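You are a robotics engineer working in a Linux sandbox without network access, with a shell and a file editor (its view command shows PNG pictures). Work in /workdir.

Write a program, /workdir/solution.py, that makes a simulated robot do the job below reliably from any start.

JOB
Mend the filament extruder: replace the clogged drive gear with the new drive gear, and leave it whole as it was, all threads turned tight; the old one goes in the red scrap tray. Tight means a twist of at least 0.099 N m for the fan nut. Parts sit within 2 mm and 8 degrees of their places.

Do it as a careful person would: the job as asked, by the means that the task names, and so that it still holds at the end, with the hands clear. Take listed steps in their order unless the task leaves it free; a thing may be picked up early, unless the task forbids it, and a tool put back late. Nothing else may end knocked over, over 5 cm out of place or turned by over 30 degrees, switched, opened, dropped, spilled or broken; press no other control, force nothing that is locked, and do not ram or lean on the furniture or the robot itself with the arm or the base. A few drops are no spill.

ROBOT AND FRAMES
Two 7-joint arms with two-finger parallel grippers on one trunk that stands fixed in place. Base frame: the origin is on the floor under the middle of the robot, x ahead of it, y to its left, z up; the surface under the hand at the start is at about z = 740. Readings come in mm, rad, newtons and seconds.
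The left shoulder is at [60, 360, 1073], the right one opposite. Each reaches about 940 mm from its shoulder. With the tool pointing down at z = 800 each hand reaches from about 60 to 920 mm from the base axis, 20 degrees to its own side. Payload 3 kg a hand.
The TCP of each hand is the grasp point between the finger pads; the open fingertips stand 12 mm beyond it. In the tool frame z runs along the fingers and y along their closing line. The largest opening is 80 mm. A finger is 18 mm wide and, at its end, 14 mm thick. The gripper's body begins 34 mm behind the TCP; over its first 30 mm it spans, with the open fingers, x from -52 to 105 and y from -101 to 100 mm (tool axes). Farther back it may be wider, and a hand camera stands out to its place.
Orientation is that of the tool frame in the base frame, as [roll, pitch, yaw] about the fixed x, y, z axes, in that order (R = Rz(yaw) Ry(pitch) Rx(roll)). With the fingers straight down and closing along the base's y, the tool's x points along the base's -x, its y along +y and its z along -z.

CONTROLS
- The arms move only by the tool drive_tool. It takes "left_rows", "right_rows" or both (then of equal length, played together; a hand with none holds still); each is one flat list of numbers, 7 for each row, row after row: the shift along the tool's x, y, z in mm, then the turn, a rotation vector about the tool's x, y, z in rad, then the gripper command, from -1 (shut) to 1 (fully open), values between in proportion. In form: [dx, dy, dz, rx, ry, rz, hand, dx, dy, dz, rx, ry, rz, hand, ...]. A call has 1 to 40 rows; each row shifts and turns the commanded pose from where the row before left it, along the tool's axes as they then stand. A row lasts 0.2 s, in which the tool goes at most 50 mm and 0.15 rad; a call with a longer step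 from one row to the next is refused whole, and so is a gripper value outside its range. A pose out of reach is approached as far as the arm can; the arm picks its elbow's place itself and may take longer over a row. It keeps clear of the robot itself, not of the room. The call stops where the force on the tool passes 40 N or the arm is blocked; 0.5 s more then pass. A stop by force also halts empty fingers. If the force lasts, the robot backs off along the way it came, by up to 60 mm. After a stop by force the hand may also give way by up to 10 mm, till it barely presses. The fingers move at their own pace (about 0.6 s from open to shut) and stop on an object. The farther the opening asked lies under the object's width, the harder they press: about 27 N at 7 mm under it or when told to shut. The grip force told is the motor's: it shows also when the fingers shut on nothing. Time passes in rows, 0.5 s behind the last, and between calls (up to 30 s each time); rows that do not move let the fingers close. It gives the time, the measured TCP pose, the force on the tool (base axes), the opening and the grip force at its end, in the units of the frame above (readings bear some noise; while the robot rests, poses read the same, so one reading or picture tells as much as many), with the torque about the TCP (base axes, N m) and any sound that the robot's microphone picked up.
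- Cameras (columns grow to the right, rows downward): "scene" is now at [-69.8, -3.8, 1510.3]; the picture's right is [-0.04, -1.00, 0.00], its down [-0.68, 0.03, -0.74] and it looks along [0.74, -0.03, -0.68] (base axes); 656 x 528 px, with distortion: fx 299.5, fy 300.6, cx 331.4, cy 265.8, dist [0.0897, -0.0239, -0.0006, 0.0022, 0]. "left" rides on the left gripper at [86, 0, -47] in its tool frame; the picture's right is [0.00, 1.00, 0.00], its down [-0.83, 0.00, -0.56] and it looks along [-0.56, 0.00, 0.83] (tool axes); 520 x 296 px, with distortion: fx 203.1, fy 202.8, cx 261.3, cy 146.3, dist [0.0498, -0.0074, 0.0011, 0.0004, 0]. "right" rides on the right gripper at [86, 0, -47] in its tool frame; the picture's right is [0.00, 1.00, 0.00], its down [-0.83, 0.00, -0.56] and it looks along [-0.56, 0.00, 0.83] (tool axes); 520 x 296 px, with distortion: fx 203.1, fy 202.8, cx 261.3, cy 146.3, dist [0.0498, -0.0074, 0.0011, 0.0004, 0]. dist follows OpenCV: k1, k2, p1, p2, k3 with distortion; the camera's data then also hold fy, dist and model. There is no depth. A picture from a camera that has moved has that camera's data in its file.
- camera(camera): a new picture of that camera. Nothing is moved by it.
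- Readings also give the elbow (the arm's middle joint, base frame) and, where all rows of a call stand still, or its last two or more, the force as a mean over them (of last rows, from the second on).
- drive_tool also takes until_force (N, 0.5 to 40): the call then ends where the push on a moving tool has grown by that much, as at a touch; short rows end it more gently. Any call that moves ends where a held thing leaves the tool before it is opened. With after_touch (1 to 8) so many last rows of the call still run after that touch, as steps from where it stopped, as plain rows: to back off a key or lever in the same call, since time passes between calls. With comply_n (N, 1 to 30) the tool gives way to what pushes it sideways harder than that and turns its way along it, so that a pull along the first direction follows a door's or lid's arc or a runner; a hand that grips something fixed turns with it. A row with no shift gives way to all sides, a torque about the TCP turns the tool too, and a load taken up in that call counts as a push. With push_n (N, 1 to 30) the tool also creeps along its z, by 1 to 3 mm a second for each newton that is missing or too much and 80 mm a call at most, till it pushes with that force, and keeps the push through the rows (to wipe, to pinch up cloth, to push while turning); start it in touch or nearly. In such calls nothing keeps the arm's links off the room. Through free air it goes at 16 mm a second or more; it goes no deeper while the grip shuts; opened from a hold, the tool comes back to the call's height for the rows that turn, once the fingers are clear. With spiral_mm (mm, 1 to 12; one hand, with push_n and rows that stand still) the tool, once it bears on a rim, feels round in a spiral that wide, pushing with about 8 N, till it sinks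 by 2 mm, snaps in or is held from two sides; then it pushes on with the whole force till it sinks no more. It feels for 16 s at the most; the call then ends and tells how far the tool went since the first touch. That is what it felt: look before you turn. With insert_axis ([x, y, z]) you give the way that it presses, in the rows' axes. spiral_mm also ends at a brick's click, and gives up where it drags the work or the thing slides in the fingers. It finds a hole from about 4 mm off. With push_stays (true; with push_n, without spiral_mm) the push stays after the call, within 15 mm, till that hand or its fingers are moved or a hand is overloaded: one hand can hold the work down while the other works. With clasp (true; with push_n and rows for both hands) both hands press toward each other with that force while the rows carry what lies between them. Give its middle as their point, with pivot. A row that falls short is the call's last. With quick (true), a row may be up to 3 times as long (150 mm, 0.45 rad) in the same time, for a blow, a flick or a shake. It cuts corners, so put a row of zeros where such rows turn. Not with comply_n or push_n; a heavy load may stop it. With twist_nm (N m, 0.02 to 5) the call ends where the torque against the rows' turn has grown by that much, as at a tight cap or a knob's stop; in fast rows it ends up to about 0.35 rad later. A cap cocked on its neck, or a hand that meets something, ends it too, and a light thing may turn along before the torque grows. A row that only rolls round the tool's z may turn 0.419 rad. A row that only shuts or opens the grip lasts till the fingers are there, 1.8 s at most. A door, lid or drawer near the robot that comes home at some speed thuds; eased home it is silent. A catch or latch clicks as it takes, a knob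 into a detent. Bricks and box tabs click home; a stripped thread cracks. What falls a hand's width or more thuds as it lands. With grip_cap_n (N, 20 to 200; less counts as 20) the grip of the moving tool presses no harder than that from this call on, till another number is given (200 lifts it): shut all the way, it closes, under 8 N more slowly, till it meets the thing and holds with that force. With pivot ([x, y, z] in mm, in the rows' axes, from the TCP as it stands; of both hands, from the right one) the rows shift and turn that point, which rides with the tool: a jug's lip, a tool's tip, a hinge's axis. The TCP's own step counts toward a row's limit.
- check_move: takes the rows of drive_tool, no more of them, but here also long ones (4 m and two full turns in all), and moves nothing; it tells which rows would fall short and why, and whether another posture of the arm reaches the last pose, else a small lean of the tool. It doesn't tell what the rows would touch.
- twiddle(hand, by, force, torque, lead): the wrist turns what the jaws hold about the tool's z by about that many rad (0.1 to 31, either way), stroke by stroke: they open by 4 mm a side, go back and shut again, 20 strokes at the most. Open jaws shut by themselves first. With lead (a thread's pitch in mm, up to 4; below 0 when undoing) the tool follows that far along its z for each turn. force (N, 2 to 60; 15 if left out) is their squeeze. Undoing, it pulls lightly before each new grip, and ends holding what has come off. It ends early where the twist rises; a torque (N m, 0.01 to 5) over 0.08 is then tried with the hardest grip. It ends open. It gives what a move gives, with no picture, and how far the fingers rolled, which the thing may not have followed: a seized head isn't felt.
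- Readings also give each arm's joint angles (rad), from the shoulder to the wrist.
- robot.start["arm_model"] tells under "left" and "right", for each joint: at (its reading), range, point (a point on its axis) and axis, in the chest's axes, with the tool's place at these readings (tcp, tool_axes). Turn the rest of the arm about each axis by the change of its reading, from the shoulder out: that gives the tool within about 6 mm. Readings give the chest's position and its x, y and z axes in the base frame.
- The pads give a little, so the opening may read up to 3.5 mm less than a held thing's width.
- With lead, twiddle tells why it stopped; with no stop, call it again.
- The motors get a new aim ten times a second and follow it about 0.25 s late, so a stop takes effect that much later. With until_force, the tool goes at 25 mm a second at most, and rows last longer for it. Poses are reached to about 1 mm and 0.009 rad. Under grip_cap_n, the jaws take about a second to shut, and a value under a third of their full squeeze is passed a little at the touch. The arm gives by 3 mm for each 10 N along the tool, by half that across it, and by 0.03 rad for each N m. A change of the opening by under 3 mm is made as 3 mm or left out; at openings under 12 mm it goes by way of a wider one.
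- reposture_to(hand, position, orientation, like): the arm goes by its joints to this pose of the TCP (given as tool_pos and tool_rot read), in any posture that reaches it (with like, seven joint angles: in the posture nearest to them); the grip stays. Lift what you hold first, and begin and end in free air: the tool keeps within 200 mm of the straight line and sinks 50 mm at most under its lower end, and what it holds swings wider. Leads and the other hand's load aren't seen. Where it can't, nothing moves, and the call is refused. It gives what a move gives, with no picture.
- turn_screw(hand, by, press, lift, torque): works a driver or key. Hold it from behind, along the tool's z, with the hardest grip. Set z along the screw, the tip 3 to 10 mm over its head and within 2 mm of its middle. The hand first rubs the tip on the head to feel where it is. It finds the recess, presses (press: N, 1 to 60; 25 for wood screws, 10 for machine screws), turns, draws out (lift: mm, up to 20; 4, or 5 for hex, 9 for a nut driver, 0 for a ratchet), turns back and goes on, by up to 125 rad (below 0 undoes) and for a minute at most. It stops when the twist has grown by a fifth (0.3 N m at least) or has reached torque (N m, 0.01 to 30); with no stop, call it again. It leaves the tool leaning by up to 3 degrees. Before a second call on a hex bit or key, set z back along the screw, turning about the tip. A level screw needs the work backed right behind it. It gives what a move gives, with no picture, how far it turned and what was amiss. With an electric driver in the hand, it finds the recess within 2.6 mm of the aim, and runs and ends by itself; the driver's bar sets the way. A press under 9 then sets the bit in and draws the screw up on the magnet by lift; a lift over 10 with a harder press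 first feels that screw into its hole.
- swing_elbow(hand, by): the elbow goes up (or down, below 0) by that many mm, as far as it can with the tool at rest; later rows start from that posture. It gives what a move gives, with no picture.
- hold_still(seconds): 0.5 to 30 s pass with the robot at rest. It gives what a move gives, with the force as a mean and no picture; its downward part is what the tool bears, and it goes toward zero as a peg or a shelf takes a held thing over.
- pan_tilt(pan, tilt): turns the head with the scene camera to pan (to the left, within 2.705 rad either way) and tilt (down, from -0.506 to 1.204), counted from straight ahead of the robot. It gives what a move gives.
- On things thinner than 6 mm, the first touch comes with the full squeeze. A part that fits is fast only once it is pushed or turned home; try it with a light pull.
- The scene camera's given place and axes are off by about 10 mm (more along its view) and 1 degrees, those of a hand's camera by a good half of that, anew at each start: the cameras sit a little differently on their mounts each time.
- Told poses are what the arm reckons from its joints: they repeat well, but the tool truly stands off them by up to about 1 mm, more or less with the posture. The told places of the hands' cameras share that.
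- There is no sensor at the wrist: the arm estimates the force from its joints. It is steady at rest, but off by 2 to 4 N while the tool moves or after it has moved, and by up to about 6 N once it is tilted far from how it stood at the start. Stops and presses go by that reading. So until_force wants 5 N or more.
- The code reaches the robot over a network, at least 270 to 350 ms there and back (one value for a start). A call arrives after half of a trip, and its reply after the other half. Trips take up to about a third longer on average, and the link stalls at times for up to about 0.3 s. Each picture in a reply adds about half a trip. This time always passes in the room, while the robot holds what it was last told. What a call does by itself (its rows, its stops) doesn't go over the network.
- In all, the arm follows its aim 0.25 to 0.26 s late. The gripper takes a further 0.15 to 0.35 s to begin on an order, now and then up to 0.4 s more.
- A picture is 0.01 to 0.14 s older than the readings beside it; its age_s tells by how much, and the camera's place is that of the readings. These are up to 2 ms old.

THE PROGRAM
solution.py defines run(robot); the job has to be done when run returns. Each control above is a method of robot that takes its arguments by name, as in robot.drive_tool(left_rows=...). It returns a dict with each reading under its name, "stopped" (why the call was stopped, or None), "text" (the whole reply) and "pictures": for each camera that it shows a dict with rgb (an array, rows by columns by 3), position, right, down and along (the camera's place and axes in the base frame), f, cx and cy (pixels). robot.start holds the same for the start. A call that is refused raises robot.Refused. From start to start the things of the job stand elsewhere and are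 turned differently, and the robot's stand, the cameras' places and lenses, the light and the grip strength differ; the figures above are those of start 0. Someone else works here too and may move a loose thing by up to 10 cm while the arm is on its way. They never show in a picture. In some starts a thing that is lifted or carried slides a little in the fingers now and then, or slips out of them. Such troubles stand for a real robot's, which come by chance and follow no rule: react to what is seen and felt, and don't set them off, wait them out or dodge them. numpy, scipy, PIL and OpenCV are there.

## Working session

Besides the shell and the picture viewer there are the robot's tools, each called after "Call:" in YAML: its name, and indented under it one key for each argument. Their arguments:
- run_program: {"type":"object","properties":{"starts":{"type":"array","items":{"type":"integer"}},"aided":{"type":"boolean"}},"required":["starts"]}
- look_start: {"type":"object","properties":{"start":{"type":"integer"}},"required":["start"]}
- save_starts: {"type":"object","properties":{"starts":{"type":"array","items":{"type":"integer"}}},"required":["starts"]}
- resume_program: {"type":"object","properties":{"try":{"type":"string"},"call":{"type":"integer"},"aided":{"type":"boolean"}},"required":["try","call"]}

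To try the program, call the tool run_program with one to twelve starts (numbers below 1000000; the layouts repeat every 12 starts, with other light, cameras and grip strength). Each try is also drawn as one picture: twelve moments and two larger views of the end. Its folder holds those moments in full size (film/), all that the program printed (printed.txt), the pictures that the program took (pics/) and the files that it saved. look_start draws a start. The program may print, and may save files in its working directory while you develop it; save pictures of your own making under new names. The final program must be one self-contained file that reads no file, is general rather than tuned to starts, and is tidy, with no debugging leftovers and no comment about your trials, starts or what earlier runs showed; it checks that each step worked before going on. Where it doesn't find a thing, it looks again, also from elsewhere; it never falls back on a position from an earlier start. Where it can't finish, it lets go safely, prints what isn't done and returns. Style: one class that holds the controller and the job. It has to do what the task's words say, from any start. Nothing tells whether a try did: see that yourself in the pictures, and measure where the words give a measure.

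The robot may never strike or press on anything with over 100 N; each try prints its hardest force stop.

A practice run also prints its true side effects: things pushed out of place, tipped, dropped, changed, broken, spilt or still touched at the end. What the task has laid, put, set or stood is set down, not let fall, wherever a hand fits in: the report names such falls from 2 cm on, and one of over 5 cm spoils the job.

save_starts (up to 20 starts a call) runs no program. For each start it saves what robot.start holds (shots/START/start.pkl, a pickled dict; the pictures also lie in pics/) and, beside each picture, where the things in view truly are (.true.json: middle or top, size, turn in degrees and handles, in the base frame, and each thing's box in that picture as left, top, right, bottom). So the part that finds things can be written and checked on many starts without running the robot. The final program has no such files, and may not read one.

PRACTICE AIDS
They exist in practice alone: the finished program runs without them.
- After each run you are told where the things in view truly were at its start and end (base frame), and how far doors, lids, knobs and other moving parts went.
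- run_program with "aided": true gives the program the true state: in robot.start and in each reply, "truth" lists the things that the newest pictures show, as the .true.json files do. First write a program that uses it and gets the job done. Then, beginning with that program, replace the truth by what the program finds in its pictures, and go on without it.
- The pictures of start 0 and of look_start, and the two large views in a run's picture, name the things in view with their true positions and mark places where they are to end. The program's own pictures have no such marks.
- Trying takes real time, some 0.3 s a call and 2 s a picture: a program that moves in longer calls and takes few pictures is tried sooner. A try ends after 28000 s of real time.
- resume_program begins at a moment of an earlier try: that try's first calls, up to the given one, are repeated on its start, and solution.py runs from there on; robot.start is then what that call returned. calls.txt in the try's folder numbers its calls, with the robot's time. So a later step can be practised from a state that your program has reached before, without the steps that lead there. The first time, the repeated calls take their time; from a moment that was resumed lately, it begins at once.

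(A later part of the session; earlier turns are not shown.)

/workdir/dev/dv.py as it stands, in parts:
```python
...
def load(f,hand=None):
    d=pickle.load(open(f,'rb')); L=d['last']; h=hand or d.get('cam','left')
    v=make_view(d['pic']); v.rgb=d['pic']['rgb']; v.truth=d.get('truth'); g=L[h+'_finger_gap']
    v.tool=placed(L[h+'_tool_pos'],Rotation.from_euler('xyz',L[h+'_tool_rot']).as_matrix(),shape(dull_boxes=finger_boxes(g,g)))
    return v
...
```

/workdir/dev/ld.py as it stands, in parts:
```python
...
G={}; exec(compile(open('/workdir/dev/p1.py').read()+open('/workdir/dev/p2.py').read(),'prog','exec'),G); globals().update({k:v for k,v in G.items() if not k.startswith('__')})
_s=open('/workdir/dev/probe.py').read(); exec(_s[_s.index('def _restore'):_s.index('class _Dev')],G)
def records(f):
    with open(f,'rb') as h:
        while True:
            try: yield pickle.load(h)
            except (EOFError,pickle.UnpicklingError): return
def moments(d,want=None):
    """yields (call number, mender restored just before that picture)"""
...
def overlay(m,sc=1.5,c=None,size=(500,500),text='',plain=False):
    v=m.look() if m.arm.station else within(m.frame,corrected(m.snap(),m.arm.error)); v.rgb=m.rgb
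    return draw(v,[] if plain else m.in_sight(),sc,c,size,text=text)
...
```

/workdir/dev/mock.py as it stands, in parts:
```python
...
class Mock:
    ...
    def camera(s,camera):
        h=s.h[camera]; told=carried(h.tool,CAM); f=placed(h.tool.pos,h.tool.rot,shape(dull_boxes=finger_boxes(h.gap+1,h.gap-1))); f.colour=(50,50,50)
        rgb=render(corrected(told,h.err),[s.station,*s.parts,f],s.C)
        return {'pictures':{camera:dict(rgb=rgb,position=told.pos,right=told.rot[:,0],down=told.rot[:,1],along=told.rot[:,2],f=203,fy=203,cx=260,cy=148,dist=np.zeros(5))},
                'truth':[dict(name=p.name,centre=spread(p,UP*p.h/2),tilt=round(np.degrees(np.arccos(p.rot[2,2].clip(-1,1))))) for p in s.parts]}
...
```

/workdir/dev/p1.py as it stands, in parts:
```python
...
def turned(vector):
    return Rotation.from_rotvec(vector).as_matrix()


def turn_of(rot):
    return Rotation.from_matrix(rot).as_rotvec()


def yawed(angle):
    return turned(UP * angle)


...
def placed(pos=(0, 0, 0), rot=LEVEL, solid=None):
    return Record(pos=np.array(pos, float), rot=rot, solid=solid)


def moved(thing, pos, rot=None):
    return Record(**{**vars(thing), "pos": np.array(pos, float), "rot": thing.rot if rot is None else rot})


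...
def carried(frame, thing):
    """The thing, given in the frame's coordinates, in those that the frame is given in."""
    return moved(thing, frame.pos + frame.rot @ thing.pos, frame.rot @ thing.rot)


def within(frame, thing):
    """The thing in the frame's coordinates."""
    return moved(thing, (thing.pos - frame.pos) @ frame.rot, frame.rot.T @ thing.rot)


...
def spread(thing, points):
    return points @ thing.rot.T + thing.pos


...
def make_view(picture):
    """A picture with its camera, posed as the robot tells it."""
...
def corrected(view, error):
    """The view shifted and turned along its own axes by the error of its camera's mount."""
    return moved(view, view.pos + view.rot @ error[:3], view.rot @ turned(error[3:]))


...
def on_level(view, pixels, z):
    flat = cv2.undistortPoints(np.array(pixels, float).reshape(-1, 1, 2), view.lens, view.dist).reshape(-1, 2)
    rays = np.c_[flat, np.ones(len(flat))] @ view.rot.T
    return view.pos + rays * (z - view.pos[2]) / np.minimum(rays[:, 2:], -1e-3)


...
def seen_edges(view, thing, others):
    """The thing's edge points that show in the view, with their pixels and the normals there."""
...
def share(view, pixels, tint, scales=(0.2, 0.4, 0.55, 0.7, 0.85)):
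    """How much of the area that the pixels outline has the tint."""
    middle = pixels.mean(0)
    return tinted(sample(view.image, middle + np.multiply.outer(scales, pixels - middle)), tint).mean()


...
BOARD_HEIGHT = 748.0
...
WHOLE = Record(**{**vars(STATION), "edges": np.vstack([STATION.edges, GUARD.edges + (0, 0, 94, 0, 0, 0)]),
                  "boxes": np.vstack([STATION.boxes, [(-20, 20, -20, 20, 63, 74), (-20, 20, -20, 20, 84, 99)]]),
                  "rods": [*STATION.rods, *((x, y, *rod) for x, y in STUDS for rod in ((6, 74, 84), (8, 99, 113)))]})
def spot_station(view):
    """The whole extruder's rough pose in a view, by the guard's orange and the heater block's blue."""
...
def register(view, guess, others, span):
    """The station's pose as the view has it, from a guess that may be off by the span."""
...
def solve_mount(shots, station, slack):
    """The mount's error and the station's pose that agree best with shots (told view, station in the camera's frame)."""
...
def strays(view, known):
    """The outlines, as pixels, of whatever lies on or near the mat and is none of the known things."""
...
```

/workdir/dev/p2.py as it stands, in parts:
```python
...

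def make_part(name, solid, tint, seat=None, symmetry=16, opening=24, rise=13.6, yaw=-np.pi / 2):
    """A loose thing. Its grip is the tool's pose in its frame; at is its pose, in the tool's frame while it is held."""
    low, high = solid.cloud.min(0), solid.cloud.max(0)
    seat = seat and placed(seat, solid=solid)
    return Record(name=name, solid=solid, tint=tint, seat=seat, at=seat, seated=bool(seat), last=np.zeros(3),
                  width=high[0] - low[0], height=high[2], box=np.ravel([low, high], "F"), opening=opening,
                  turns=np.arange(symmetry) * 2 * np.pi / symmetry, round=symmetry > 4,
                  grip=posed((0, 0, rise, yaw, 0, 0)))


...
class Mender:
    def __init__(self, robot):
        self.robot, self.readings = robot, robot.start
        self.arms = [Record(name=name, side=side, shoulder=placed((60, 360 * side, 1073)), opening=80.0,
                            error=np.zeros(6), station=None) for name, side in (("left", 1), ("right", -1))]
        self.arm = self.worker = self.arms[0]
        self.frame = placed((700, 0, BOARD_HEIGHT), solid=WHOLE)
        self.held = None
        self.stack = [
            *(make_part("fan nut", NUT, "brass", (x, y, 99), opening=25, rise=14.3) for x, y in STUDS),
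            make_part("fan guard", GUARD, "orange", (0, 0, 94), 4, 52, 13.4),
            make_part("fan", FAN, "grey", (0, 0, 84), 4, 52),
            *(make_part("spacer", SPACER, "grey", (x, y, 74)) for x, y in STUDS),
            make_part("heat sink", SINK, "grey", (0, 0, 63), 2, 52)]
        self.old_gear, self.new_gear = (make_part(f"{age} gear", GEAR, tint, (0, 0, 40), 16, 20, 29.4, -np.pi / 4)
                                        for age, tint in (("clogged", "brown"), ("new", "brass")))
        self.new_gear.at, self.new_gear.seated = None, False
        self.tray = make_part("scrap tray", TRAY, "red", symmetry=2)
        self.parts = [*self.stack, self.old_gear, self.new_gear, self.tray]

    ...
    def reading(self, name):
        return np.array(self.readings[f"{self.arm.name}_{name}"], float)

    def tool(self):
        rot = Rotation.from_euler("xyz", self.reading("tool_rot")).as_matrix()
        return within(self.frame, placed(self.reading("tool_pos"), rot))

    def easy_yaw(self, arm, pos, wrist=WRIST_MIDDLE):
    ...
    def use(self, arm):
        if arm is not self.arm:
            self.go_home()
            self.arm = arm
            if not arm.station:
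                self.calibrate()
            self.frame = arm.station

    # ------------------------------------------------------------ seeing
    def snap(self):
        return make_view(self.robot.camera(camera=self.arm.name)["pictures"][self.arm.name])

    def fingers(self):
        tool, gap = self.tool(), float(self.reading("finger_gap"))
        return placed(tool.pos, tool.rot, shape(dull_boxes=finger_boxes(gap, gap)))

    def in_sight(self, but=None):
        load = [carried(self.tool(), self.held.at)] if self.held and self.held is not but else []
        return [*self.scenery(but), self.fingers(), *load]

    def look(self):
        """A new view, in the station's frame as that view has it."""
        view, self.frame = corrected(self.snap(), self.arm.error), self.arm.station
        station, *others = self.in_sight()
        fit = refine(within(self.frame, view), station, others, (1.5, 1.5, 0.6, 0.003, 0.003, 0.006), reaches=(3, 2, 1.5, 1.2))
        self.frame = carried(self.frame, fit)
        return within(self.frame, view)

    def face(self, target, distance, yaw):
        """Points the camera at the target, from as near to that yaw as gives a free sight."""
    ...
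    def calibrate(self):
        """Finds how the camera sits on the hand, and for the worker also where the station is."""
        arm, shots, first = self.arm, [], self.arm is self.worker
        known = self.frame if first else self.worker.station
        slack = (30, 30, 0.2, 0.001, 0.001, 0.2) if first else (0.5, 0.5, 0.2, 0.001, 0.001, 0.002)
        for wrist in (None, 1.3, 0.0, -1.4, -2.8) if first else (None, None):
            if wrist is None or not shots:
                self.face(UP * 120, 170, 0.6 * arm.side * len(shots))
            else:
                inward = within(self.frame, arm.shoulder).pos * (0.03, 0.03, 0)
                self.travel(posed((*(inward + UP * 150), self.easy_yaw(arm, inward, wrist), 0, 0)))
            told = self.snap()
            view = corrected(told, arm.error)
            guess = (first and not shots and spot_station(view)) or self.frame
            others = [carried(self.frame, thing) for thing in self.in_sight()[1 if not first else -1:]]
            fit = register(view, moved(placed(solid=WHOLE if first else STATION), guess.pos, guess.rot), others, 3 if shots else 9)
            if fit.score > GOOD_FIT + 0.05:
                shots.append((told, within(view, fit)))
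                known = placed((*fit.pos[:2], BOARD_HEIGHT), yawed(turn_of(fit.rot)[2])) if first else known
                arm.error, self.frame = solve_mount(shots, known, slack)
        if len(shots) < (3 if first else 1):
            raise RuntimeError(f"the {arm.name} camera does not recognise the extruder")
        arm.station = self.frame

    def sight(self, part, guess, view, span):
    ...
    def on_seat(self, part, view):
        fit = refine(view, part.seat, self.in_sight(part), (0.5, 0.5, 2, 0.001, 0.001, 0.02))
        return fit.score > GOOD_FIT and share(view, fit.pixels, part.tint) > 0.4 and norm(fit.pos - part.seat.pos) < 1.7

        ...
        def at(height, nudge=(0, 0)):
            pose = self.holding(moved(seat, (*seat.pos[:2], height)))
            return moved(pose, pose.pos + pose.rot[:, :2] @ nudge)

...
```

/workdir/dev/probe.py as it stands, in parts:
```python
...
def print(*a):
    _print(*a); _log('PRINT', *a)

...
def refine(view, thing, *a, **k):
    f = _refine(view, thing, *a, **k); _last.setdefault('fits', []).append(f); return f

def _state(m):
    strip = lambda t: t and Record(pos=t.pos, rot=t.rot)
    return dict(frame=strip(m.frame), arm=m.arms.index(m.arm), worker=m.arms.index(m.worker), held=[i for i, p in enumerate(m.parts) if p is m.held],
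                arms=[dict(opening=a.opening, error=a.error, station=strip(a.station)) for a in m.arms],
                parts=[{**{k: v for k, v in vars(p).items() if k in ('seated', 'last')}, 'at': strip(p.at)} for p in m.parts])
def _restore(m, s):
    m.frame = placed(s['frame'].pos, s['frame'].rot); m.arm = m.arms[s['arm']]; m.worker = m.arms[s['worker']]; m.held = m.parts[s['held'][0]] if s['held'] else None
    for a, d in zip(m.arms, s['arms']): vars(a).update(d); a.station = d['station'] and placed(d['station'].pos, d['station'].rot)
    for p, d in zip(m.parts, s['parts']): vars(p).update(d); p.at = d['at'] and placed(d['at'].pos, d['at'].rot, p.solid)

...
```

```bash
cd /workdir/dev; cat > /tmp/h.py <<'E'
import sys; sys.path.insert(0,'/workdir/dev')
from ld import *
for d in ('014_start13','014_start12','014_start14','014_start19'):
  R=[]
  for n,m in moments('/workdir/runs/'+d):
    tool=placed(m.reading('tool_pos'),Rotation.from_euler('xyz',m.reading('tool_rot')).as_matrix())
    v=m.snap(); R.append((n,m.arm.side,tool,v,m.reading('joint angles')[6]))
  for side in (1,-1):
    Q=[r for r in R if r[1]==side]
    A=np.vstack([np.c_[t.rot,np.eye(3)] for n,s,t,v,q in Q]); b=np.concatenate([v.pos-t.pos for n,s,t,v,q in Q])
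    lam=np.diag([0,0,0,0,0,1.]); x=np.linalg.solve(A.T@A+lam+1e-9*np.eye(6),A.T@b); res=(b-A@x).reshape(-1,3)
    print(d,side,len(Q),x,'rms',res.std(0),'max',abs(res).max(0))
    if d[-2:]=='13' and side==1:
      for (n,s,t,v,q) in Q[:9]+Q[30:42]: print('   ',n,t.pos,round(float(q),2),v.pos-spread(t,np.array((86,0,-47.))))
E
python /tmp/h.py; python - <<'E'
import pickle
f=open('/workdir/runs/014_start13/replies.pkl','rb')
for i in range(354):
    n,k,r=pickle.load(f)
print(n,r['text'],r['taken'])
E
```

```text
014_start13 1 90 [ 85.78  -0.01 -46.92  -0.29   0.74  -0.  ] rms [0.2  0.21 0.22] max [0.9  0.91 0.96]
    3 [756.2  23.3 961.2] 0.5 [0.   0.36 0.03]
    5 [744.7  36.3 898.4] 1.32 [-0.4   0.74  0.  ]
    7 [743.   40.9 898.3] 0.09 [-0.16  0.33  0.07]
    9 [742.9  40.4 898.8] -1.22 [-0.28  0.59  0.37]
    11 [743.7  40.8 898. ] -2.54 [-0.57  0.84 -0.13]
    13 [705.   30.3 917.7] 0.55 [-0.11  0.9  -0.06]
    15 [ 648.5 -138.8  857. ] 0.78 [ 0.19  0.89 -0.13]
    17 [ 680.1 -108.8  856.8] 0.72 [-0.1   0.79  0.  ]
    19 [703.2  31.3 916.8] 0.55 [-0.08  0.68 -0.1 ]
    183 [683.8 172.6 771.6] -0.91 [-0.27  0.34 -0.03]
    187 [683.6 172.1 791.6] -0.93 [-0.12  0.41 -0.33]
    189 [765.1  32.7 873.9] -0.94 [-0.18  0.86 -0.14]
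    192 [764.8  32.5 824. ] -0.93 [-0.33  0.81  0.34]
    196 [802.7 233.  771.3] -1.16 [-0.23  0.34  0.17]
    200 [803.6 232.5 791. ] -1.17 [-0.22  0.61 -0.06]
    202 [764.7  32.3 856.1] -0.19 [-0.52  0.66 -0.04]
    205 [764.2  32.4 817.5] -0.18 [-0.19  0.47 -0.3 ]
    209 [714.2 -57.8 788. ] -0.41 [ 0.69  1.44 -1.04]
    213 [714.1 -59.2 807.7] -0.42 [0.01 0.66 0.34]
    236 [733.2 123.6 805.9] -0.21 [-0.33  0.48  0.03]
    239 [734.1 124.6 777.6] -0.2 [ 0.18  0.8  -0.27]
014_start13 -1 7 [ 85.91  -0.13 -47.28   0.4   -1.08   0.  ] rms [0.11 0.15 0.23] max [0.17 0.24 0.48]
014_start12 1 52 [ 85.76   0.05 -46.82   0.61   0.75   0.01] rms [0.19 0.2  0.21] max [0.51 0.56 0.87]
014_start12 -1 7 [ 85.22  -0.06 -47.16  -1.37  -0.89   0.02] rms [0.08 0.14 0.07] max [0.14 0.27 0.12]
014_start14 1 51 [ 85.82  -0.06 -46.9   -0.56   0.56   0.  ] rms [0.16 0.19 0.16] max [0.48 0.42 0.33]
014_start14 -1 7 [ 85.6   -0.15 -47.22   0.62  -0.46   0.  ] rms [0.15 0.15 0.14] max [0.26 0.3  0.23]
014_start19 1 51 [ 85.72  -0.08 -46.95  -0.71   0.25   0.02] rms [0.15 0.17 0.23] max [0.36 0.46 0.7 ]
014_start19 -1 11 [ 85.49  -0.04 -47.3    0.78  -0.     0.  ] rms [0.19 0.08 0.21] max [0.28 0.15 0.34]
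camera taken 
```

```bash
cd /workdir/dev; cat > /tmp/h.py <<'E'
import sys; sys.path.insert(0,'/workdir/dev')
from ld import *
def T(r): return placed(r['left_tool_pos'],Rotation.from_euler('xyz',r['left_tool_rot']).as_matrix())
cum=None;E=[]
for n,(name,kw,r) in enumerate(records('/workdir/runs/014_start13/replies.pkl')):
    if name=='start': last=T(r); cum=T(r); continue
    if name!='drive_tool' or 'left_rows' not in kw: continue
    e=last
    for row in np.reshape(kw['left_rows'],(-1,7)):
        st=placed(row[:3],turned(row[3:6])); e=carried(e,st); cum=carried(cum,st)
    now=T(r)
    if 235<n<300: print(n,len(kw['left_rows'])//7,'move',e.pos-last.pos,'err',now.pos-e.pos,turn_of(now.rot@e.rot.T)*1e3,'cum',now.pos-cum.pos,r['stopped'] and 'STOP' or '','UF' if 'until_force' in kw else '')
    if r['stopped'] or n==235: cum=now
    last=now
E
python /tmp/h.py | cut -c1-150
```

```text
237 3 move [  0.79   0.84 -14.29] err [ 0.21 -0.04  0.19] [ 1.59  1.22 -2.46] cum [ 0.21 -0.04  0.19]  
238 4 move [ -0.21   0.04 -14.19] err [ 0.11  0.16 -0.01] [0.88 1.93 6.54] cum [0.31 0.14 0.17]  UF
240 1 move [0. 0. 0.] err [0.  0.  0.1] [0. 0. 0.] cum [0.31 0.14 0.27]  
241 3 move [-0.01  0.01 12.  ] err [-0.09  0.09  0.3 ] [0. 0. 0.] cum [0.26 0.2  0.57]  
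242 13 move [ 30.19 -91.57  65.82] err [-0.19  0.27 -1.02] [-1.57 -6.67 -2.91] cum [ 0.65  0.43 -0.76]  
243 3 move [  0.2   -0.28 -12.  ] err [-0.2   0.08  0.4 ] [-0.31  1.95 -2.93] cum [ 0.49  0.52 -0.36]  
245 2 move [-0.51 -0.43 -3.85] err [ 0.41 -0.67  0.15] [-3.86  1.79  5.62] cum [ 0.9  -0.14 -0.22]  
246 7 move [-0.41  0.69 -7.65] err [-0.19  0.11 -0.45] [ 6.19 -1.12 -3.4 ] cum [ 0.71 -0.06 -0.68]  UF
247 4 move [  0.19  -0.09 -10.35] err [-0.09 -0.31  0.45] [-2.43  0.38  5.61] cum [ 0.63 -0.33 -0.23]  UF
248 4 move [ 0.09  0.31 -3.44] err [-0.19 -0.31  0.64] [-1.72 -0.31 -3.39] cum [ 0.43 -0.64  0.41]  UF
249 1 move [0. 0. 0.] err [ 0.2  0.1 -1.4] [0. 0. 0.] cum [ 0.63 -0.54 -0.99]  
250 5 move [ 0.   -0.08 38.56] err [0.4  0.98 0.84] [0. 0. 0.] cum [ 1.    0.48 -0.15]  
252 14 move [ 39.34 198.97 -64.79] err [-1.14  0.23  0.19] [2.97 1.99 3.38] cum [-0.62  0.74 -0.17]  
254 3 move [  1.78  -0.84 -16.49] err [ 0.52 -0.76  0.39] [ 5.41  3.6  -3.39] cum [-0.12  0.02  0.21]  
255 4 move [ -0.49   0.75 -14.39] err [ 0.39 -0.15  3.49] [-4.6  -1.57 -3.4 ] cum [ 0.2  -0.03  3.7 ]  UF
257 1 move [0. 0. 0.] err [-0.4 -0.4  0.1] [ 0.99 -2.    2.01] cum [-0.2  -0.43  3.8 ]  
258 3 move [-0.03  0.02 12.  ] err [-0.47  1.08 -3.3 ] [-1. -1. -2.] cum [-0.66  0.61  0.5 ]  
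259 15 move [ -38.68 -201.3   105.48] err [ 0.68 -0.1  -0.28] [-3.69 -3.51  2.17] cum [-0.1   0.27 -0.28]  
260 2 move [-0.67  0.1  -2.72] err [ 0.67 -0.1  -0.08] [-2.74  5.68  2.15] cum [ 0.58  0.17 -0.36]  
262 2 move [-1.11  0.42 -3.76] err [ 0.01 -0.52 -0.34] [5.21 2.4  2.56] cum [ 0.58 -0.37 -0.7 ]  
263 7 move [-0.01  0.53 -7.16] err [-0.29  0.47  0.36] [ 3.26 -5.8   2.54] cum [ 0.25  0.11 -0.34]  UF
264 10 move [  0.32  -0.44 -34.16] err [-0.52 -0.66 -0.34] [-4.78  4.36 -6.45] cum [-0.23 -0.39 -0.68]  UF
265 3 move [ 0.52  0.66 -2.66] err [0.58 0.14 0.16] [ 1.23 -1.81  0.55] cum [ 0.34 -0.25 -0.53]  UF
266 1 move [0. 0. 0.] err [0.  0.1 0. ] [0. 0. 0.] cum [ 0.34 -0.15 -0.53]  
267 5 move [-0.03 -0.04 45.87] err [-0.37 -0.76  0.23] [0. 0. 0.] cum [ 0.04 -0.95 -0.29]  
269 11 move [-81.4  140.01 -82.58] err [-0.6   0.49  0.48] [ 0.9  -3.41  0.21] cum [-1.08 -0.61  0.45]  
271 3 move [  1.16   0.37 -16.6 ] err [ 0.04 -0.27 -0.4 ] [ 1.59 -1.1   0.8 ] cum [-1.01 -0.84  0.06]  
272 4 move [ -0.02   0.27 -13.6 ] err [ 0.42  0.83 -0.3 ] [ 1.59 -1.1   0.8 ] cum [-0.55  0.03 -0.24]  UF
274 1 move [0. 0. 0.] err [ 0.  -0.3  0.4] [-9.01  0.95 -0.  ] cum [-0.55 -0.27  0.16]  
275 3 move [-0.01  0.02 12.  ] err [-0.29 -0.22 -0.1 ] [0. 0. 0.] cum [-0.87 -0.44  0.06]  
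276 13 move [  96.42 -155.11  102.43] err [ 0.48 -0.59 -1.13] [ 6.36  2.82 -0.01] cum [ 0.01 -0.18 -0.16]  
277 2 move [-0.48  0.58 -1.87] err [-0.22  0.02 -0.03] [-3.65  4.76 -0.03] cum [-0.22 -0.16 -0.19]  
279 2 move [-0.18  0.84 -3.52] err [0.48 0.36 0.62] [ 0.7  -6.79  3.1 ] cum [0.25 0.2  0.43]  
280 7 move [-0.49 -0.35 -8.12] err [-0.11 -0.55 -1.18] [ 2.66  1.39 -7.89] cum [ 0.16 -0.36 -0.75]  UF
281 7 move [  0.11   0.58 -21.62] err [ 0.09 -0.38  0.62] [0.66 1.4  1.11] cum [ 0.27 -0.7  -0.12]  UF
282 4 move [-0.09  0.38 -3.62] err [ 0.19 -0.28  0.42] [0.66 1.4  1.11] cum [ 0.46 -0.97  0.3 ]  UF
283 1 move [0. 0. 0.] err [-0.1  1.  -1.4] [0. 0. 0.] cum [ 0.36  0.03 -1.1 ]  
284 5 move [ 0.01 -0.05 38.92] err [-0.91 -0.25  0.58] [0. 0. 0.] cum [-0.48 -0.35 -0.52]  
286 10 move [ 24.64 143.75 -83.02] err [ 0.96 -0.15 -0.68] [-3.8  -5.47  1.64] cum [ 0.04 -0.16 -0.75]  
288 3 move [ -0.13  -0.17 -15.77] err [-0.37  0.07  0.07] [-0.79 -0.64  1.62] cum [-0.26 -0.1  -0.67]  
289 4 move [  0.41  -0.09 -14.07] err [-0.21 -0.51  0.27] [1.17 6.55 3.61] cum [-0.41 -0.62 -0.39]  UF
291 1 move [0. 0. 0.] err [0.  0.  0.1] [0. 0. 0.] cum [-0.41 -0.62 -0.29]  
292 3 move [-0.02  0.02 12.  ] err [ 0.32 -0.22 -0.1 ] [0. 0. 0.] cum [-0.07 -0.85 -0.39]  
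293 10 move [ -55.76 -114.51  102.23] err [-0.94  0.31 -0.03] [ 1.85 -0.3  -5.4 ] cum [ 0.24 -1.05 -0.31]  
294 2 move [ 0.95 -0.32 -2.97] err [ 0.05  0.62 -0.23] [ 1.85 -0.3   2.6 ] cum [ 0.28 -0.42 -0.54]  
296 2 move [-0.31 -0.22 -3.85] err [ 0.01 -0.08  0.45] [-1.01 -1.96  2.88] cum [ 0.29 -0.5  -0.09]  
297 7 move [-0.02  0.09 -7.95] err [ 0.22 -0.09 -0.55] [-1.02 -1.96 -5.12] cum [ 0.51 -0.57 -0.65]  UF
298 7 move [ -0.23   0.12 -22.25] err [0.03 0.18 0.65] [-1.02 -1.96 -5.12] cum [ 0.59 -0.34 -0.  ]  UF
299 4 move [-0.03 -0.18 -3.65] err [ 0.03 -0.32 -0.25] [0.94 6.23 2.89] cum [ 0.63 -0.66 -0.25]  UF
```

```bash
cd /workdir/runs; grep -n -A22 "STEP put_on heat" 014_start13/log.txt | cut -c1-260; grep -h ">>" 014_start1*/log.txt | sed 's/.*>>//' | sed 's/[0-9.]\+/N/g' | sort | uniq -c | sort -rn | cut -c1-260 | head -20
```

```text
302:STEP put_on heat sink call 251 t 474.0 cpu 13
303-  252 t478 pick.approach.travel l [802.1, 232.7, 792.1] F [0.0, -0.4, 0.6] g 51.7 0.2 q7 -1.159 
304-    253 look [ 0.45  0.68 -0.02] [-0.53 -1.91 -0.44] score 0.62 n 360
305-    sight heat sink pos [ 40.08 200.01   0.02] rot [-0.    0.   -0.01] score 0.60 n 192 tint 1.00 TRUE d [ 0.1 -0.9 -0.5] yaw -90.0 tilt 0 z [748.0, 759.0]
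306-  254 t480 pick.approach.go l [804.4, 231.1, 776.0] F [-0.6, 0.5, 0.3] g 51.7 0.1 q7 -1.169 
307-  255 t482 pick.approach.go l [804.3, 231.7, 765.1] F [-0.2, 0.3, 8.6] g 51.7 0.1 q7 -1.173 
308-    256 look [0.54 0.89 0.18] [-1.5  -2.   -0.65] score 0.54 n 231
309-    sight heat sink pos [ 40.2 200.1  -0. ] rot [-0. -0.  0.] score 0.50 n 190 tint 0.99 TRUE d [-0.2 -1.1 -0.5] yaw -90.0 tilt 0 z [748.0, 759.0]
310-  257 t484 pick.grasp.set_fingers l [803.9, 231.3, 765.2] F [0.0, -0.6, 7.0] g 38.7 33.8 q7 -1.171 
311-  258 t486 fetch.pick.go l [803.4, 232.4, 773.9] F [0.1, -0.3, -0.4] g 38.7 34.1 q7 -1.171 
312-  259 t490 put_on.slide_on.travel l [765.4, 31.0, 879.1] F [0.8, 1.3, 0.1] g 38.7 34.1 q7 -0.932 
313-  260 t491 put_on.slide_on.go l [765.4, 31.0, 876.3] F [-0.2, -0.2, 0.1] g 38.7 34.2 q7 -0.935 
314-    261 look [-0.45  1.29 -0.06] [ 0.74 -0.57 -0.84] score 0.57 n 807
315-    hold firm heat sink d [-0.21 -0.36 -0.1 ] turn [ 0.  0. -0.] score 0.46 n 163 TRUE d [ 0.  -0.6  0.3] yaw -90.0 tilt 0 z [859.0, 870.0]
316-    hold slid heat sink d [-0.26 -0.34  0.01] turn [-0.    0.01 -0.  ] score 0.47 n 163 TRUE d [-0.  -0.5  0.4] yaw -90.0 tilt 0 z [859.0, 870.0]
317-  262 t493 put_on.slide_on.go l [764.3, 30.9, 872.2] F [0.6, 0.2, 1.8] g 38.7 33.8 q7 -0.93 
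318-  263 t495 put_on.slide_on.go l [764.0, 31.9, 865.4] F [0.1, 0.1, 0.7] g 38.7 34.4 q7 -0.925 
319-  264 t498 put_on.slide_on.go l [763.8, 30.8, 830.9] F [-0.7, -0.5, 0.4] g 38.7 33.8 q7 -0.939 
320-  265 t500 put_on.slide_on.go l [764.9, 31.6, 828.4] F [-1.5, 0.7, 1.0] g 38.7 33.9 q7 -0.929 
321-  266 t501 put_on.let_go.set_fingers l [764.9, 31.7, 828.4] F [-0.5, 0.9, 0.9] g 51.7 0.0 q7 -0.929 
322-  267 t503 _run_code.put_on.go l [764.5, 30.9, 874.5] F [-1.1, 0.5, 0.9] g 51.7 0.0 q7 -0.935 
323-    268 look [-0.26  1.25  0.09] [ 0.93  0.93 -0.7 ] score 0.58 n 670
324-    seat heat sink pos [ 0.32  0.28 63.26] rot [-0. -0. -0.] score 0.51 n 154 tint 1.00 TRUE d [ 0.4 -1.4 -0.9] yaw -90.0 tilt 0 z [811.0, 822.0]
      4  stopped in row N (left hand): the force on the tool changed by as much as was asked; the commanded pose now lies on the row's line, as far along as the tool got
      2  fingers rolled: N | strokes: N | stopped: the twist at the wrist rose to the torque asked for
```

```bash
cd /workdir/dev; grep -n -A16 "STEP take_off heat" ../runs/014_start13/log.txt | cut -c1-160 | tail -9; python ld.py ../runs/014_start13 253,256 1.5
```

```text
227-  195 t374 take_off.set_down.travel l [802.7, 233.0, 771.3] F [-0.5, -0.8, 1.4] g 39.4 33.9 q7 -1.159 
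228-    196 look [0.54 0.94 0.34] [-1.57 -2.68 -1.13] score 0.62 n 285
229-    hold firm heat sink d [-0.34 -0.28 -0.4 ] turn [-0.  0. -0.] score 0.54 n 166 TRUE d [ 0.6 -0.6  0.2] yaw -90.0 tilt 1 z [758.0, 769.0]
230-    hold slid heat sink d [-0.44 -0.26 -0.36] turn [-0.  0. -0.] score 0.54 n 166 TRUE d [ 0.6 -0.4  0.2] yaw -90.0 tilt 1 z [758.0, 769.0]
231-  197 t376 take_off.set_down.go l [804.3, 232.6, 761.3] F [-0.1, -0.7, 2.6] g 39.4 34.5 q7 -1.169 
232-  198 t378 set_down.let_go.set_fingers l [804.3, 232.6, 761.2] F [-0.2, -1.0, 2.2] g 52.4 0.1 q7 -1.168 
233-  199 t379 take_off.set_down.go l [803.6, 232.5, 791.0] F [-1.0, -0.8, -0.3] g 52.4 0.0 q7 -1.168 
234-    200 look [0.49 1.01 0.15] [-0.71 -1.87 -0.76] score 0.61 n 362
235-    sight heat sink pos [ 40.1  200.09   0.01] rot [-0. -0. -0.] score 0.59 n 192 tint 1.00 TRUE d [-0.  -1.3 -0.6] yaw -90.0 tilt 0 z [748.0, 759.0]
```

View /tmp/a.png

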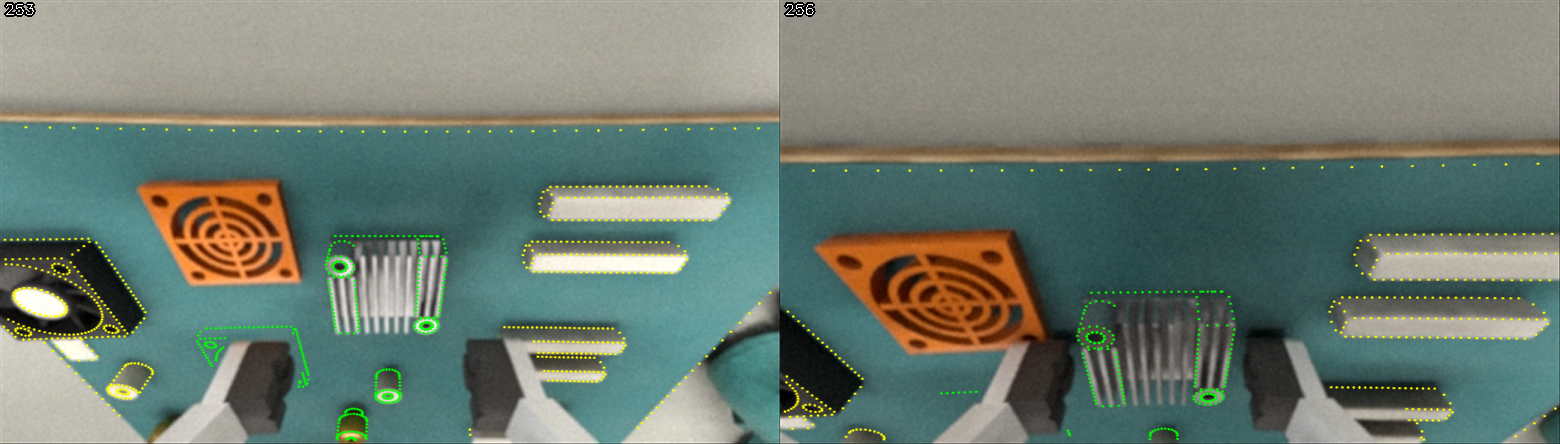

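```bash
cd /workdir/dev; cp p1.py old/p1_014.py; cp p2.py old/p2_014.py; cp probe.py old/probe_014.py
python - <<'E'
s=open('p2.py').read()
def rep(a,b,c=1):
    global s
    assert s.count(a)==c,(a,s.count(a)); s=s.replace(a,b)
rep('''                            error=np.zeros(6), station=None) for name''','''                            error=np.zeros(6), calibrated=False) for name''')
rep('''        self.frame = placed((700, 0, BOARD_HEIGHT), solid=WHOLE)
''','''        self.frame = self.station = placed((700, 0, BOARD_HEIGHT))
''')
rep('''    def tool(self):
        rot = Rotation.from_euler("xyz", self.reading("tool_rot")).as_matrix()
        return within(self.frame, placed(self.reading("tool_pos"), rot))
''','''    def tool(self):
        return within(self.frame, told_tool(self.readings, self.arm))
''')
rep('''def make_part(''','''def told_tool(readings, arm):
    return placed(readings[f"{arm.name}_tool_pos"], Rotation.from_euler("xyz", readings[f"{arm.name}_tool_rot"]).as_matrix())


def make_part(''')
rep('''            if not arm.station:
                self.calibrate()
            self.frame = arm.station
''','''            if not arm.calibrated:
                self.calibrate()
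''')
rep('''        return make_view(self.robot.camera(camera=self.arm.name)["pictures"][self.arm.name])
''','''        """A new view, posed from the tool's reading so that the camera and the fingers share one error."""
        arm, start = self.arm, self.robot.start
        pose = carried(told_tool(self.readings, arm), within(told_tool(start, arm), make_view(start["pictures"][arm.name])))
        return moved(make_view(self.robot.camera(camera=arm.name)["pictures"][arm.name]), pose.pos, pose.rot)
''')
rep('''self.arm.error), self.arm.station
''','''self.arm.error), self.station
''')
rep('''        self.frame = carried(self.frame, fit)
        return within''','''        self.frame = carried(self.frame, fit)
        if fit.score > 0.45 and len(fit.pixels) > 500:
            self.station = carried(self.station, placed(fit.pos * (0.5, 0.5, 0), yawed(turn_of(fit.rot)[2] / 2)))
        return within''')
rep('''        known = self.frame if first else self.worker.station
        slack = (30, 30, 0.2, 0.001, 0.001, 0.2) if first else (0.5, 0.5, 0.2, 0.001, 0.001, 0.002)''','''        known = self.frame
        slack = (30, 30, 0.2, 0.001, 0.001, 0.2) if first else (1, 1, 0.2, 0.001, 0.001, 0.002)''')
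rep('''        arm.station = self.frame
''','''        arm.calibrated, self.station = True, self.frame
''')
rep('share(view, fit.pixels, part.tint) > 0.4 and','share(view, fit.pixels, part.tint) > 0.15 and')
open('p2.py','w').write(s)
s=open('probe.py').read()
rep('''return dict(frame=strip(m.frame), arm''','''return dict(frame=strip(m.frame), station=strip(m.station), arm''')
rep('''station=strip(a.station)) for a''','''calibrated=a.calibrated) for a''')
rep('''    for a, d in zip(m.arms, s['arms']): vars(a).update(d); a.station = d['station'] and placed(d['station'].pos, d['station'].rot)
''','''    for a, d in zip(m.arms, s['arms']): vars(a).update(d); a.calibrated = d.get('calibrated', bool(d.get('station')))
    st = s.get('station') or s['arms'][s['arm']]['station'] or s['frame']; m.station = placed(st.pos, st.rot)
''')
open('probe.py','w').write(s)
s=open('ld.py').read()
rep('m.arm.station','m.arm.calibrated')
open('ld.py','w').write(s)
E
cat > /tmp/h.py <<'E'
import sys; sys.path.insert(0,'/workdir/dev')
from ld import *
import collections
# recalibrate offline with the new camera chain, then evaluate
for d in ('014_start13','014_start12','014_start14','014_start19'):
    shots=[];err={};off=None;R=[]
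    for n,m in moments('/workdir/runs/'+d):
        if n<=11:
            told=m.snap(); view=corrected(told,m.arm.error)
            guess=(not shots and spot_station(view)) or m.frame
            fit=register(view,placed(guess.pos,guess.rot,WHOLE),[carried(m.frame,m.fingers())],3 if shots else 9)
            shots.append((told,within(view,fit))); known=placed((*fit.pos[:2],748),yawed(turn_of(fit.rot)[2]))
            e,st=solve_mount(shots,known,(30,30,.2,.001,.001,.2)); continue
        if m.arm.side<0: continue
        m.arm.error=e; m.station=st
        v=m.look(); sh=within(st,m.frame).pos; st=m.station
        if m.held:
            p=m.held; tool=m.tool()
            f=refine(v,carried(tool,p.at),m.in_sight(p),(1,1,1,.001,.001,.001),reaches=(3,2,1.5,1.2)); w=within(tool,f)
            print(d[-2:],n,p.name,'score %.2f'%f.score,'perp %.2f'%((w.pos-p.at.pos)@(0.53,0,0.85)),'y %.2f'%w.pos[1],'shift',sh)
    print(d,e[:3],e[3:]*1e3,st.pos)
E
python /tmp/h.py | head -48
```

```text
13 74 fan nut score 0.46 perp 0.11 y -0.07 shift [0.34 0.14 0.03]
13 131 fan nut score 0.46 perp 0.15 y 0.01 shift [0.41 0.81 0.32]
13 144 fan guard score 0.45 perp -0.43 y -0.11 shift [-0.26 -0.19  0.04]
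13 157 fan score 0.50 perp -0.74 y 0.01 shift [ 0.48  0.49 -0.21]
13 170 spacer score 0.41 perp -0.87 y -0.07 shift [-0.18 -0.14  0.95]
13 183 spacer score 0.45 perp -0.70 y 0.03 shift [ 0.57  0.33 -0.2 ]
13 196 heat sink score 0.54 perp -0.78 y -0.01 shift [0.8  0.03 0.4 ]
13 209 clogged gear score 0.48 perp -0.81 y 0.01 shift [-1.4  -0.04  0.81]
13 244 new gear score 0.35 perp -0.61 y -0.27 shift [-0.21  0.03  0.23]
13 261 heat sink score 0.46 perp -0.64 y -0.11 shift [-0.32 -0.37 -0.02]
13 278 spacer score 0.45 perp -1.03 y -0.15 shift [ 0.12 -0.1   0.21]
13 295 spacer score 0.33 perp -0.80 y -0.15 shift [0.4  0.63 0.03]
13 312 fan score 0.53 perp -0.58 y 0.05 shift [-0.05 -0.25  0.22]
13 336 fan guard score 0.64 perp -0.52 y 0.01 shift [-0.28 -0.36  0.08]
13 353 fan nut score 0.47 perp -0.46 y -0.02 shift [ 0.3  -0.07  0.09]
13 355 fan nut score 0.49 perp 0.46 y -0.16 shift [-0.06 -0.63 -0.16]
13 370 fan nut score 0.48 perp -0.53 y 0.09 shift [-0.    0.19  0.27]
13 432 fan nut score 0.58 perp -0.71 y 0.10 shift [-0.34  0.15 -0.  ]
13 434 fan nut score 0.49 perp 0.37 y 0.15 shift [ 0.27 -0.67  0.06]
13 449 fan nut score 0.58 perp -0.82 y 0.14 shift [-0.32  0.09 -0.  ]
13 451 fan nut score 0.46 perp 0.48 y -0.06 shift [-0.3  -0.59  0.05]
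13 466 fan nut score 0.59 perp -0.38 y 0.10 shift [-0.19  0.04  0.22]
014_start13 [ 2.49 -1.61  4.32] [-5.77  8.1   4.33] [763.31  32.22 748.  ]
12 72 fan nut score 0.53 perp -0.54 y -0.04 shift [ 0.75  0.7  -0.06]
12 129 fan nut score 0.53 perp -0.34 y -0.03 shift [0.22 1.14 0.23]
12 142 fan guard score 0.66 perp -0.54 y -0.05 shift [ 0.4  -0.07 -0.05]
12 155 fan score 0.52 perp -0.52 y -0.04 shift [ 0.07 -0.52 -0.08]
12 168 spacer score 0.43 perp -0.23 y 0.09 shift [-0.22 -0.44 -0.14]
12 181 spacer score 0.44 perp -0.10 y -0.00 shift [-0.16 -0.01 -0.11]
12 194 heat sink score 0.55 perp -0.49 y 0.03 shift [-0.49 -0.73  0.08]
12 207 clogged gear score 0.45 perp 0.13 y -0.15 shift [-0.13  0.49 -0.12]
12 242 new gear score 0.35 perp 0.60 y -0.13 shift [0.36 0.08 0.11]
12 247 new gear score 0.32 perp 0.15 y -0.05 shift [-0.14  0.41 -0.09]
12 265 new gear score 0.32 perp 0.39 y -0.03 shift [ 0.23  0.03 -0.18]
12 283 new gear score 0.38 perp -0.15 y 0.21 shift [ 0.11  0.22 -0.1 ]
014_start12 [ -3.07   3.27 -12.68] [1.82 0.39 4.95] [765.51 130.08 748.  ]
14 72 fan nut score 0.47 perp 0.05 y 0.15 shift [-1.03  0.36  0.41]
14 129 fan nut score 0.53 perp -0.09 y 0.14 shift [-1.11 -1.27  0.14]
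14 142 fan guard score 0.68 perp -0.47 y 0.10 shift [-1.2   0.61 -0.  ]
14 155 fan score 0.55 perp -0.12 y 0.14 shift [-1.53  0.1   0.28]
14 168 spacer score 0.43 perp -0.57 y -0.01 shift [ 0.37 -0.46  0.06]
14 181 spacer score 0.49 perp -0.51 y 0.06 shift [-2.05  0.32  0.36]
14 194 heat sink score 0.56 perp -0.56 y 0.14 shift [ 0.79  0.72 -0.1 ]
14 207 clogged gear score 0.56 perp -0.55 y 0.20 shift [ 0.85 -0.5  -0.34]
14 242 new gear score 0.49 perp -0.47 y 0.26 shift [-0.    0.09 -0.12]
14 260 new gear score 0.44 perp -0.50 y -0.11 shift [ 0.27 -0.12  0.04]
14 278 new gear score 0.47 perp -0.30 y -0.08 shift [ 0.5  -0.35  0.24]
014_start14 [-1.94 -1.3   0.02] [-7.97 -7.98 -3.  ] [714.25 -19.14 748.  ]
```

```bash
cd /workdir/dev; cat > /tmp/h.py <<'E'
import sys; sys.path.insert(0,'/workdir/dev')
from ld import *
tot=0
for d in ('014_start13','014_start12','014_start14','014_start19'):
    for n,m in moments('/workdir/runs/'+d):
        if not m.arm.calibrated: continue
        v=m.look(); out=[]
        for p in m.parts:
            if p.at and not p.seated and p is not m.held:
                f=refine(v,p.at,m.in_sight(p),(1.5,1.5,.1,.001,.001,.02)); full=len(seen_edges(Record(**{**vars(v),'image':np.zeros((4000,4000,1)),'lens':v.lens+[[0,0,2000],[0,0,2000],[0,0,0]]}),p.at,[])[0])
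                dist=norm(p.at.pos-v.pos)
                if len(f.pixels)>0.6*full and len(f.pixels)>12:
                    tot+=1
                    if f.score<0.25: out.append('%s d%.0f n%d/%d s%.2f t%.2f'%(p.name,dist,len(f.pixels),full,f.score,share(v,f.pixels,p.tint)))
        for px in strays(v,m.in_sight()):
            P=on_level(v,px,0); near=norm(P[:,:2]-m.tool().pos[:2],axis=1)
            if near.min()<60 and m.tool().pos[2]<60: out.append('STRAY n%d at %s'%(len(px),P.mean(0)[:2].round()))
        if out: print(d[-2:],n,'; '.join(out))
print(tot)
E
python /tmp/h.py | cut -c1-200
```

```text
13 74 STRAY n26 at [-21.  95.]
13 78 STRAY n43 at [22. 35.]
13 131 fan nut d144 n86/86 s0.24 t0.94
13 135 fan nut d122 n81/81 s0.24 t0.93; new gear d128 n79/79 s0.23 t0.82; STRAY n89 at [-16.  89.]; STRAY n55 at [-68.  83.]
13 148 STRAY n132 at [-26. 105.]
13 157 STRAY n364 at [-12. 177.]
13 170 STRAY n666 at [114. 107.]
13 174 STRAY n68 at [107. 151.]; STRAY n231 at [116. 104.]; STRAY n86 at [ 28. 100.]
13 183 fan nut d178 n89/89 s0.19 t0.88; fan d72 n279/279 s0.20 t0.98; spacer d164 n59/59 s0.16 t0.89
13 187 STRAY n188 at [-27. 105.]; STRAY n175 at [-80. 103.]
13 200 STRAY n43 at [ 40. 140.]
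13 209 STRAY n36 at [ -2. -53.]
13 223 STRAY n29 at [ -63. -100.]
13 236 STRAY n112 at [ 19. 102.]; STRAY n191 at [12. 38.]
13 239 fan guard d99 n343/343 s0.04 t0.00; STRAY n60 at [ 22. 103.]
13 253 STRAY n6615 at [-14. 221.]; STRAY n46 at [ 43. 140.]
13 256 STRAY n8442 at [-17. 223.]; STRAY n39 at [ 43. 140.]
13 270 fan guard d129 n364/364 s0.06 t0.00; STRAY n157 at [-81. 103.]
13 273 fan guard d110 n364/364 s0.08 t0.00; fan d63 n279/279 s0.17 t0.98; spacer d104 n59/59 s0.21 t0.97; STRAY n108 at [-76. 100.]
13 287 fan guard d125 n364/364 s0.05 t0.00; STRAY n84 at [ 28. 100.]; STRAY n242 at [116. 104.]
13 290 fan guard d107 n357/364 s0.05 t0.00
13 304 STRAY n6930 at [ -4. 221.]
13 307 STRAY n9761 at [ -2. 219.]
13 321 fan guard d120 n343/343 s0.05 t0.00; STRAY n11109 at [ -7. 220.]
13 348 STRAY n36 at [-122.  117.]
13 355 STRAY n81 at [ 18. 103.]
13 359 STRAY n72 at [ 17. 103.]; STRAY n42 at [-23.  34.]
13 362 STRAY n66 at [ 19. 104.]; STRAY n41 at [-21.  34.]
13 365 STRAY n32 at [-76.  97.]; STRAY n50 at [-21.  34.]
13 424 STRAY n31 at [24. 33.]
13 427 STRAY n64 at [23. 35.]
13 434 STRAY n41 at [25. 70.]
13 438 STRAY n100 at [-19.  35.]
13 441 STRAY n90 at [-19.  36.]
13 444 STRAY n79 at [-20.  36.]
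13 455 STRAY n94 at [-19.  35.]
13 458 STRAY n94 at [-18.  36.]
13 461 STRAY n104 at [-19.  35.]
12 72 STRAY n24 at [-20.  33.]
12 133 STRAY n31 at [-19. 104.]
12 146 STRAY n163 at [118. 104.]; STRAY n82 at [-16. 102.]
12 159 STRAY n83 at [-18. 102.]
12 172 STRAY n56 at [-73. 102.]
12 185 STRAY n197 at [120. 174.]; STRAY n75 at [ 41. 114.]
12 194 spacer d171 n50/60 s0.24 t1.00
14 76 STRAY n31 at [ 1. 75.]; STRAY n145 at [-17.  35.]
14 129 STRAY n232 at [-127.  117.]
14 133 STRAY n173 at [-19. 103.]; STRAY n63 at [-61.  26.]
14 142 STRAY n34 at [-11.  98.]
14 146 STRAY n196 at [-16. 102.]; STRAY n239 at [117. 104.]; STRAY n23 at [ 73. 100.]; STRAY n88 at [22. 35.]
14 159 STRAY n152 at [-17. 102.]
14 168 STRAY n89 at [-17. 102.]
14 172 STRAY n137 at [-19. 102.]; STRAY n75 at [-72. 100.]
14 181 STRAY n44 at [  4. 143.]
14 185 STRAY n270 at [-19. 173.]; STRAY n211 at [116. 174.]; STRAY n43 at [  3. 163.]; STRAY n36 at [  4. 142.]; STRAY n72 at [ 40. 115.]
14 194 spacer d197 n59/59 s0.23 t0.85
14 198 STRAY n31 at [-53. 200.]; STRAY n42 at [-76. 140.]
14 207 STRAY n117 at [ -9. -53.]; STRAY n57 at [-63. -91.]
14 221 STRAY n169 at [  9. -53.]; STRAY n71 at [-62. -98.]
14 234 spacer d145 n52/59 s0.12 t0.95
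14 237 STRAY n26 at [-38.  23.]
19 79 STRAY n20 at [37. 67.]
19 83 STRAY n107 at [-17.  35.]
19 147 STRAY n70 at [-24. 101.]
19 160 STRAY n231 at [118. 104.]; STRAY n107 at [-16. 100.]; STRAY n25 at [ 8. 74.]; STRAY n45 at [23. 34.]
19 173 STRAY n112 at [-19. 100.]
19 186 STRAY n85 at [-74. 102.]
19 199 STRAY n75 at [ 38. 114.]
19 208 STRAY n228 at [-12. 175.]
19 212 STRAY n35 at [-80. 150.]
19 225 STRAY n67 at [ 25. -41.]
19 235 STRAY n59 at [-23. -97.]
19 264 STRAY n31 at [-25. -96.]
494
```

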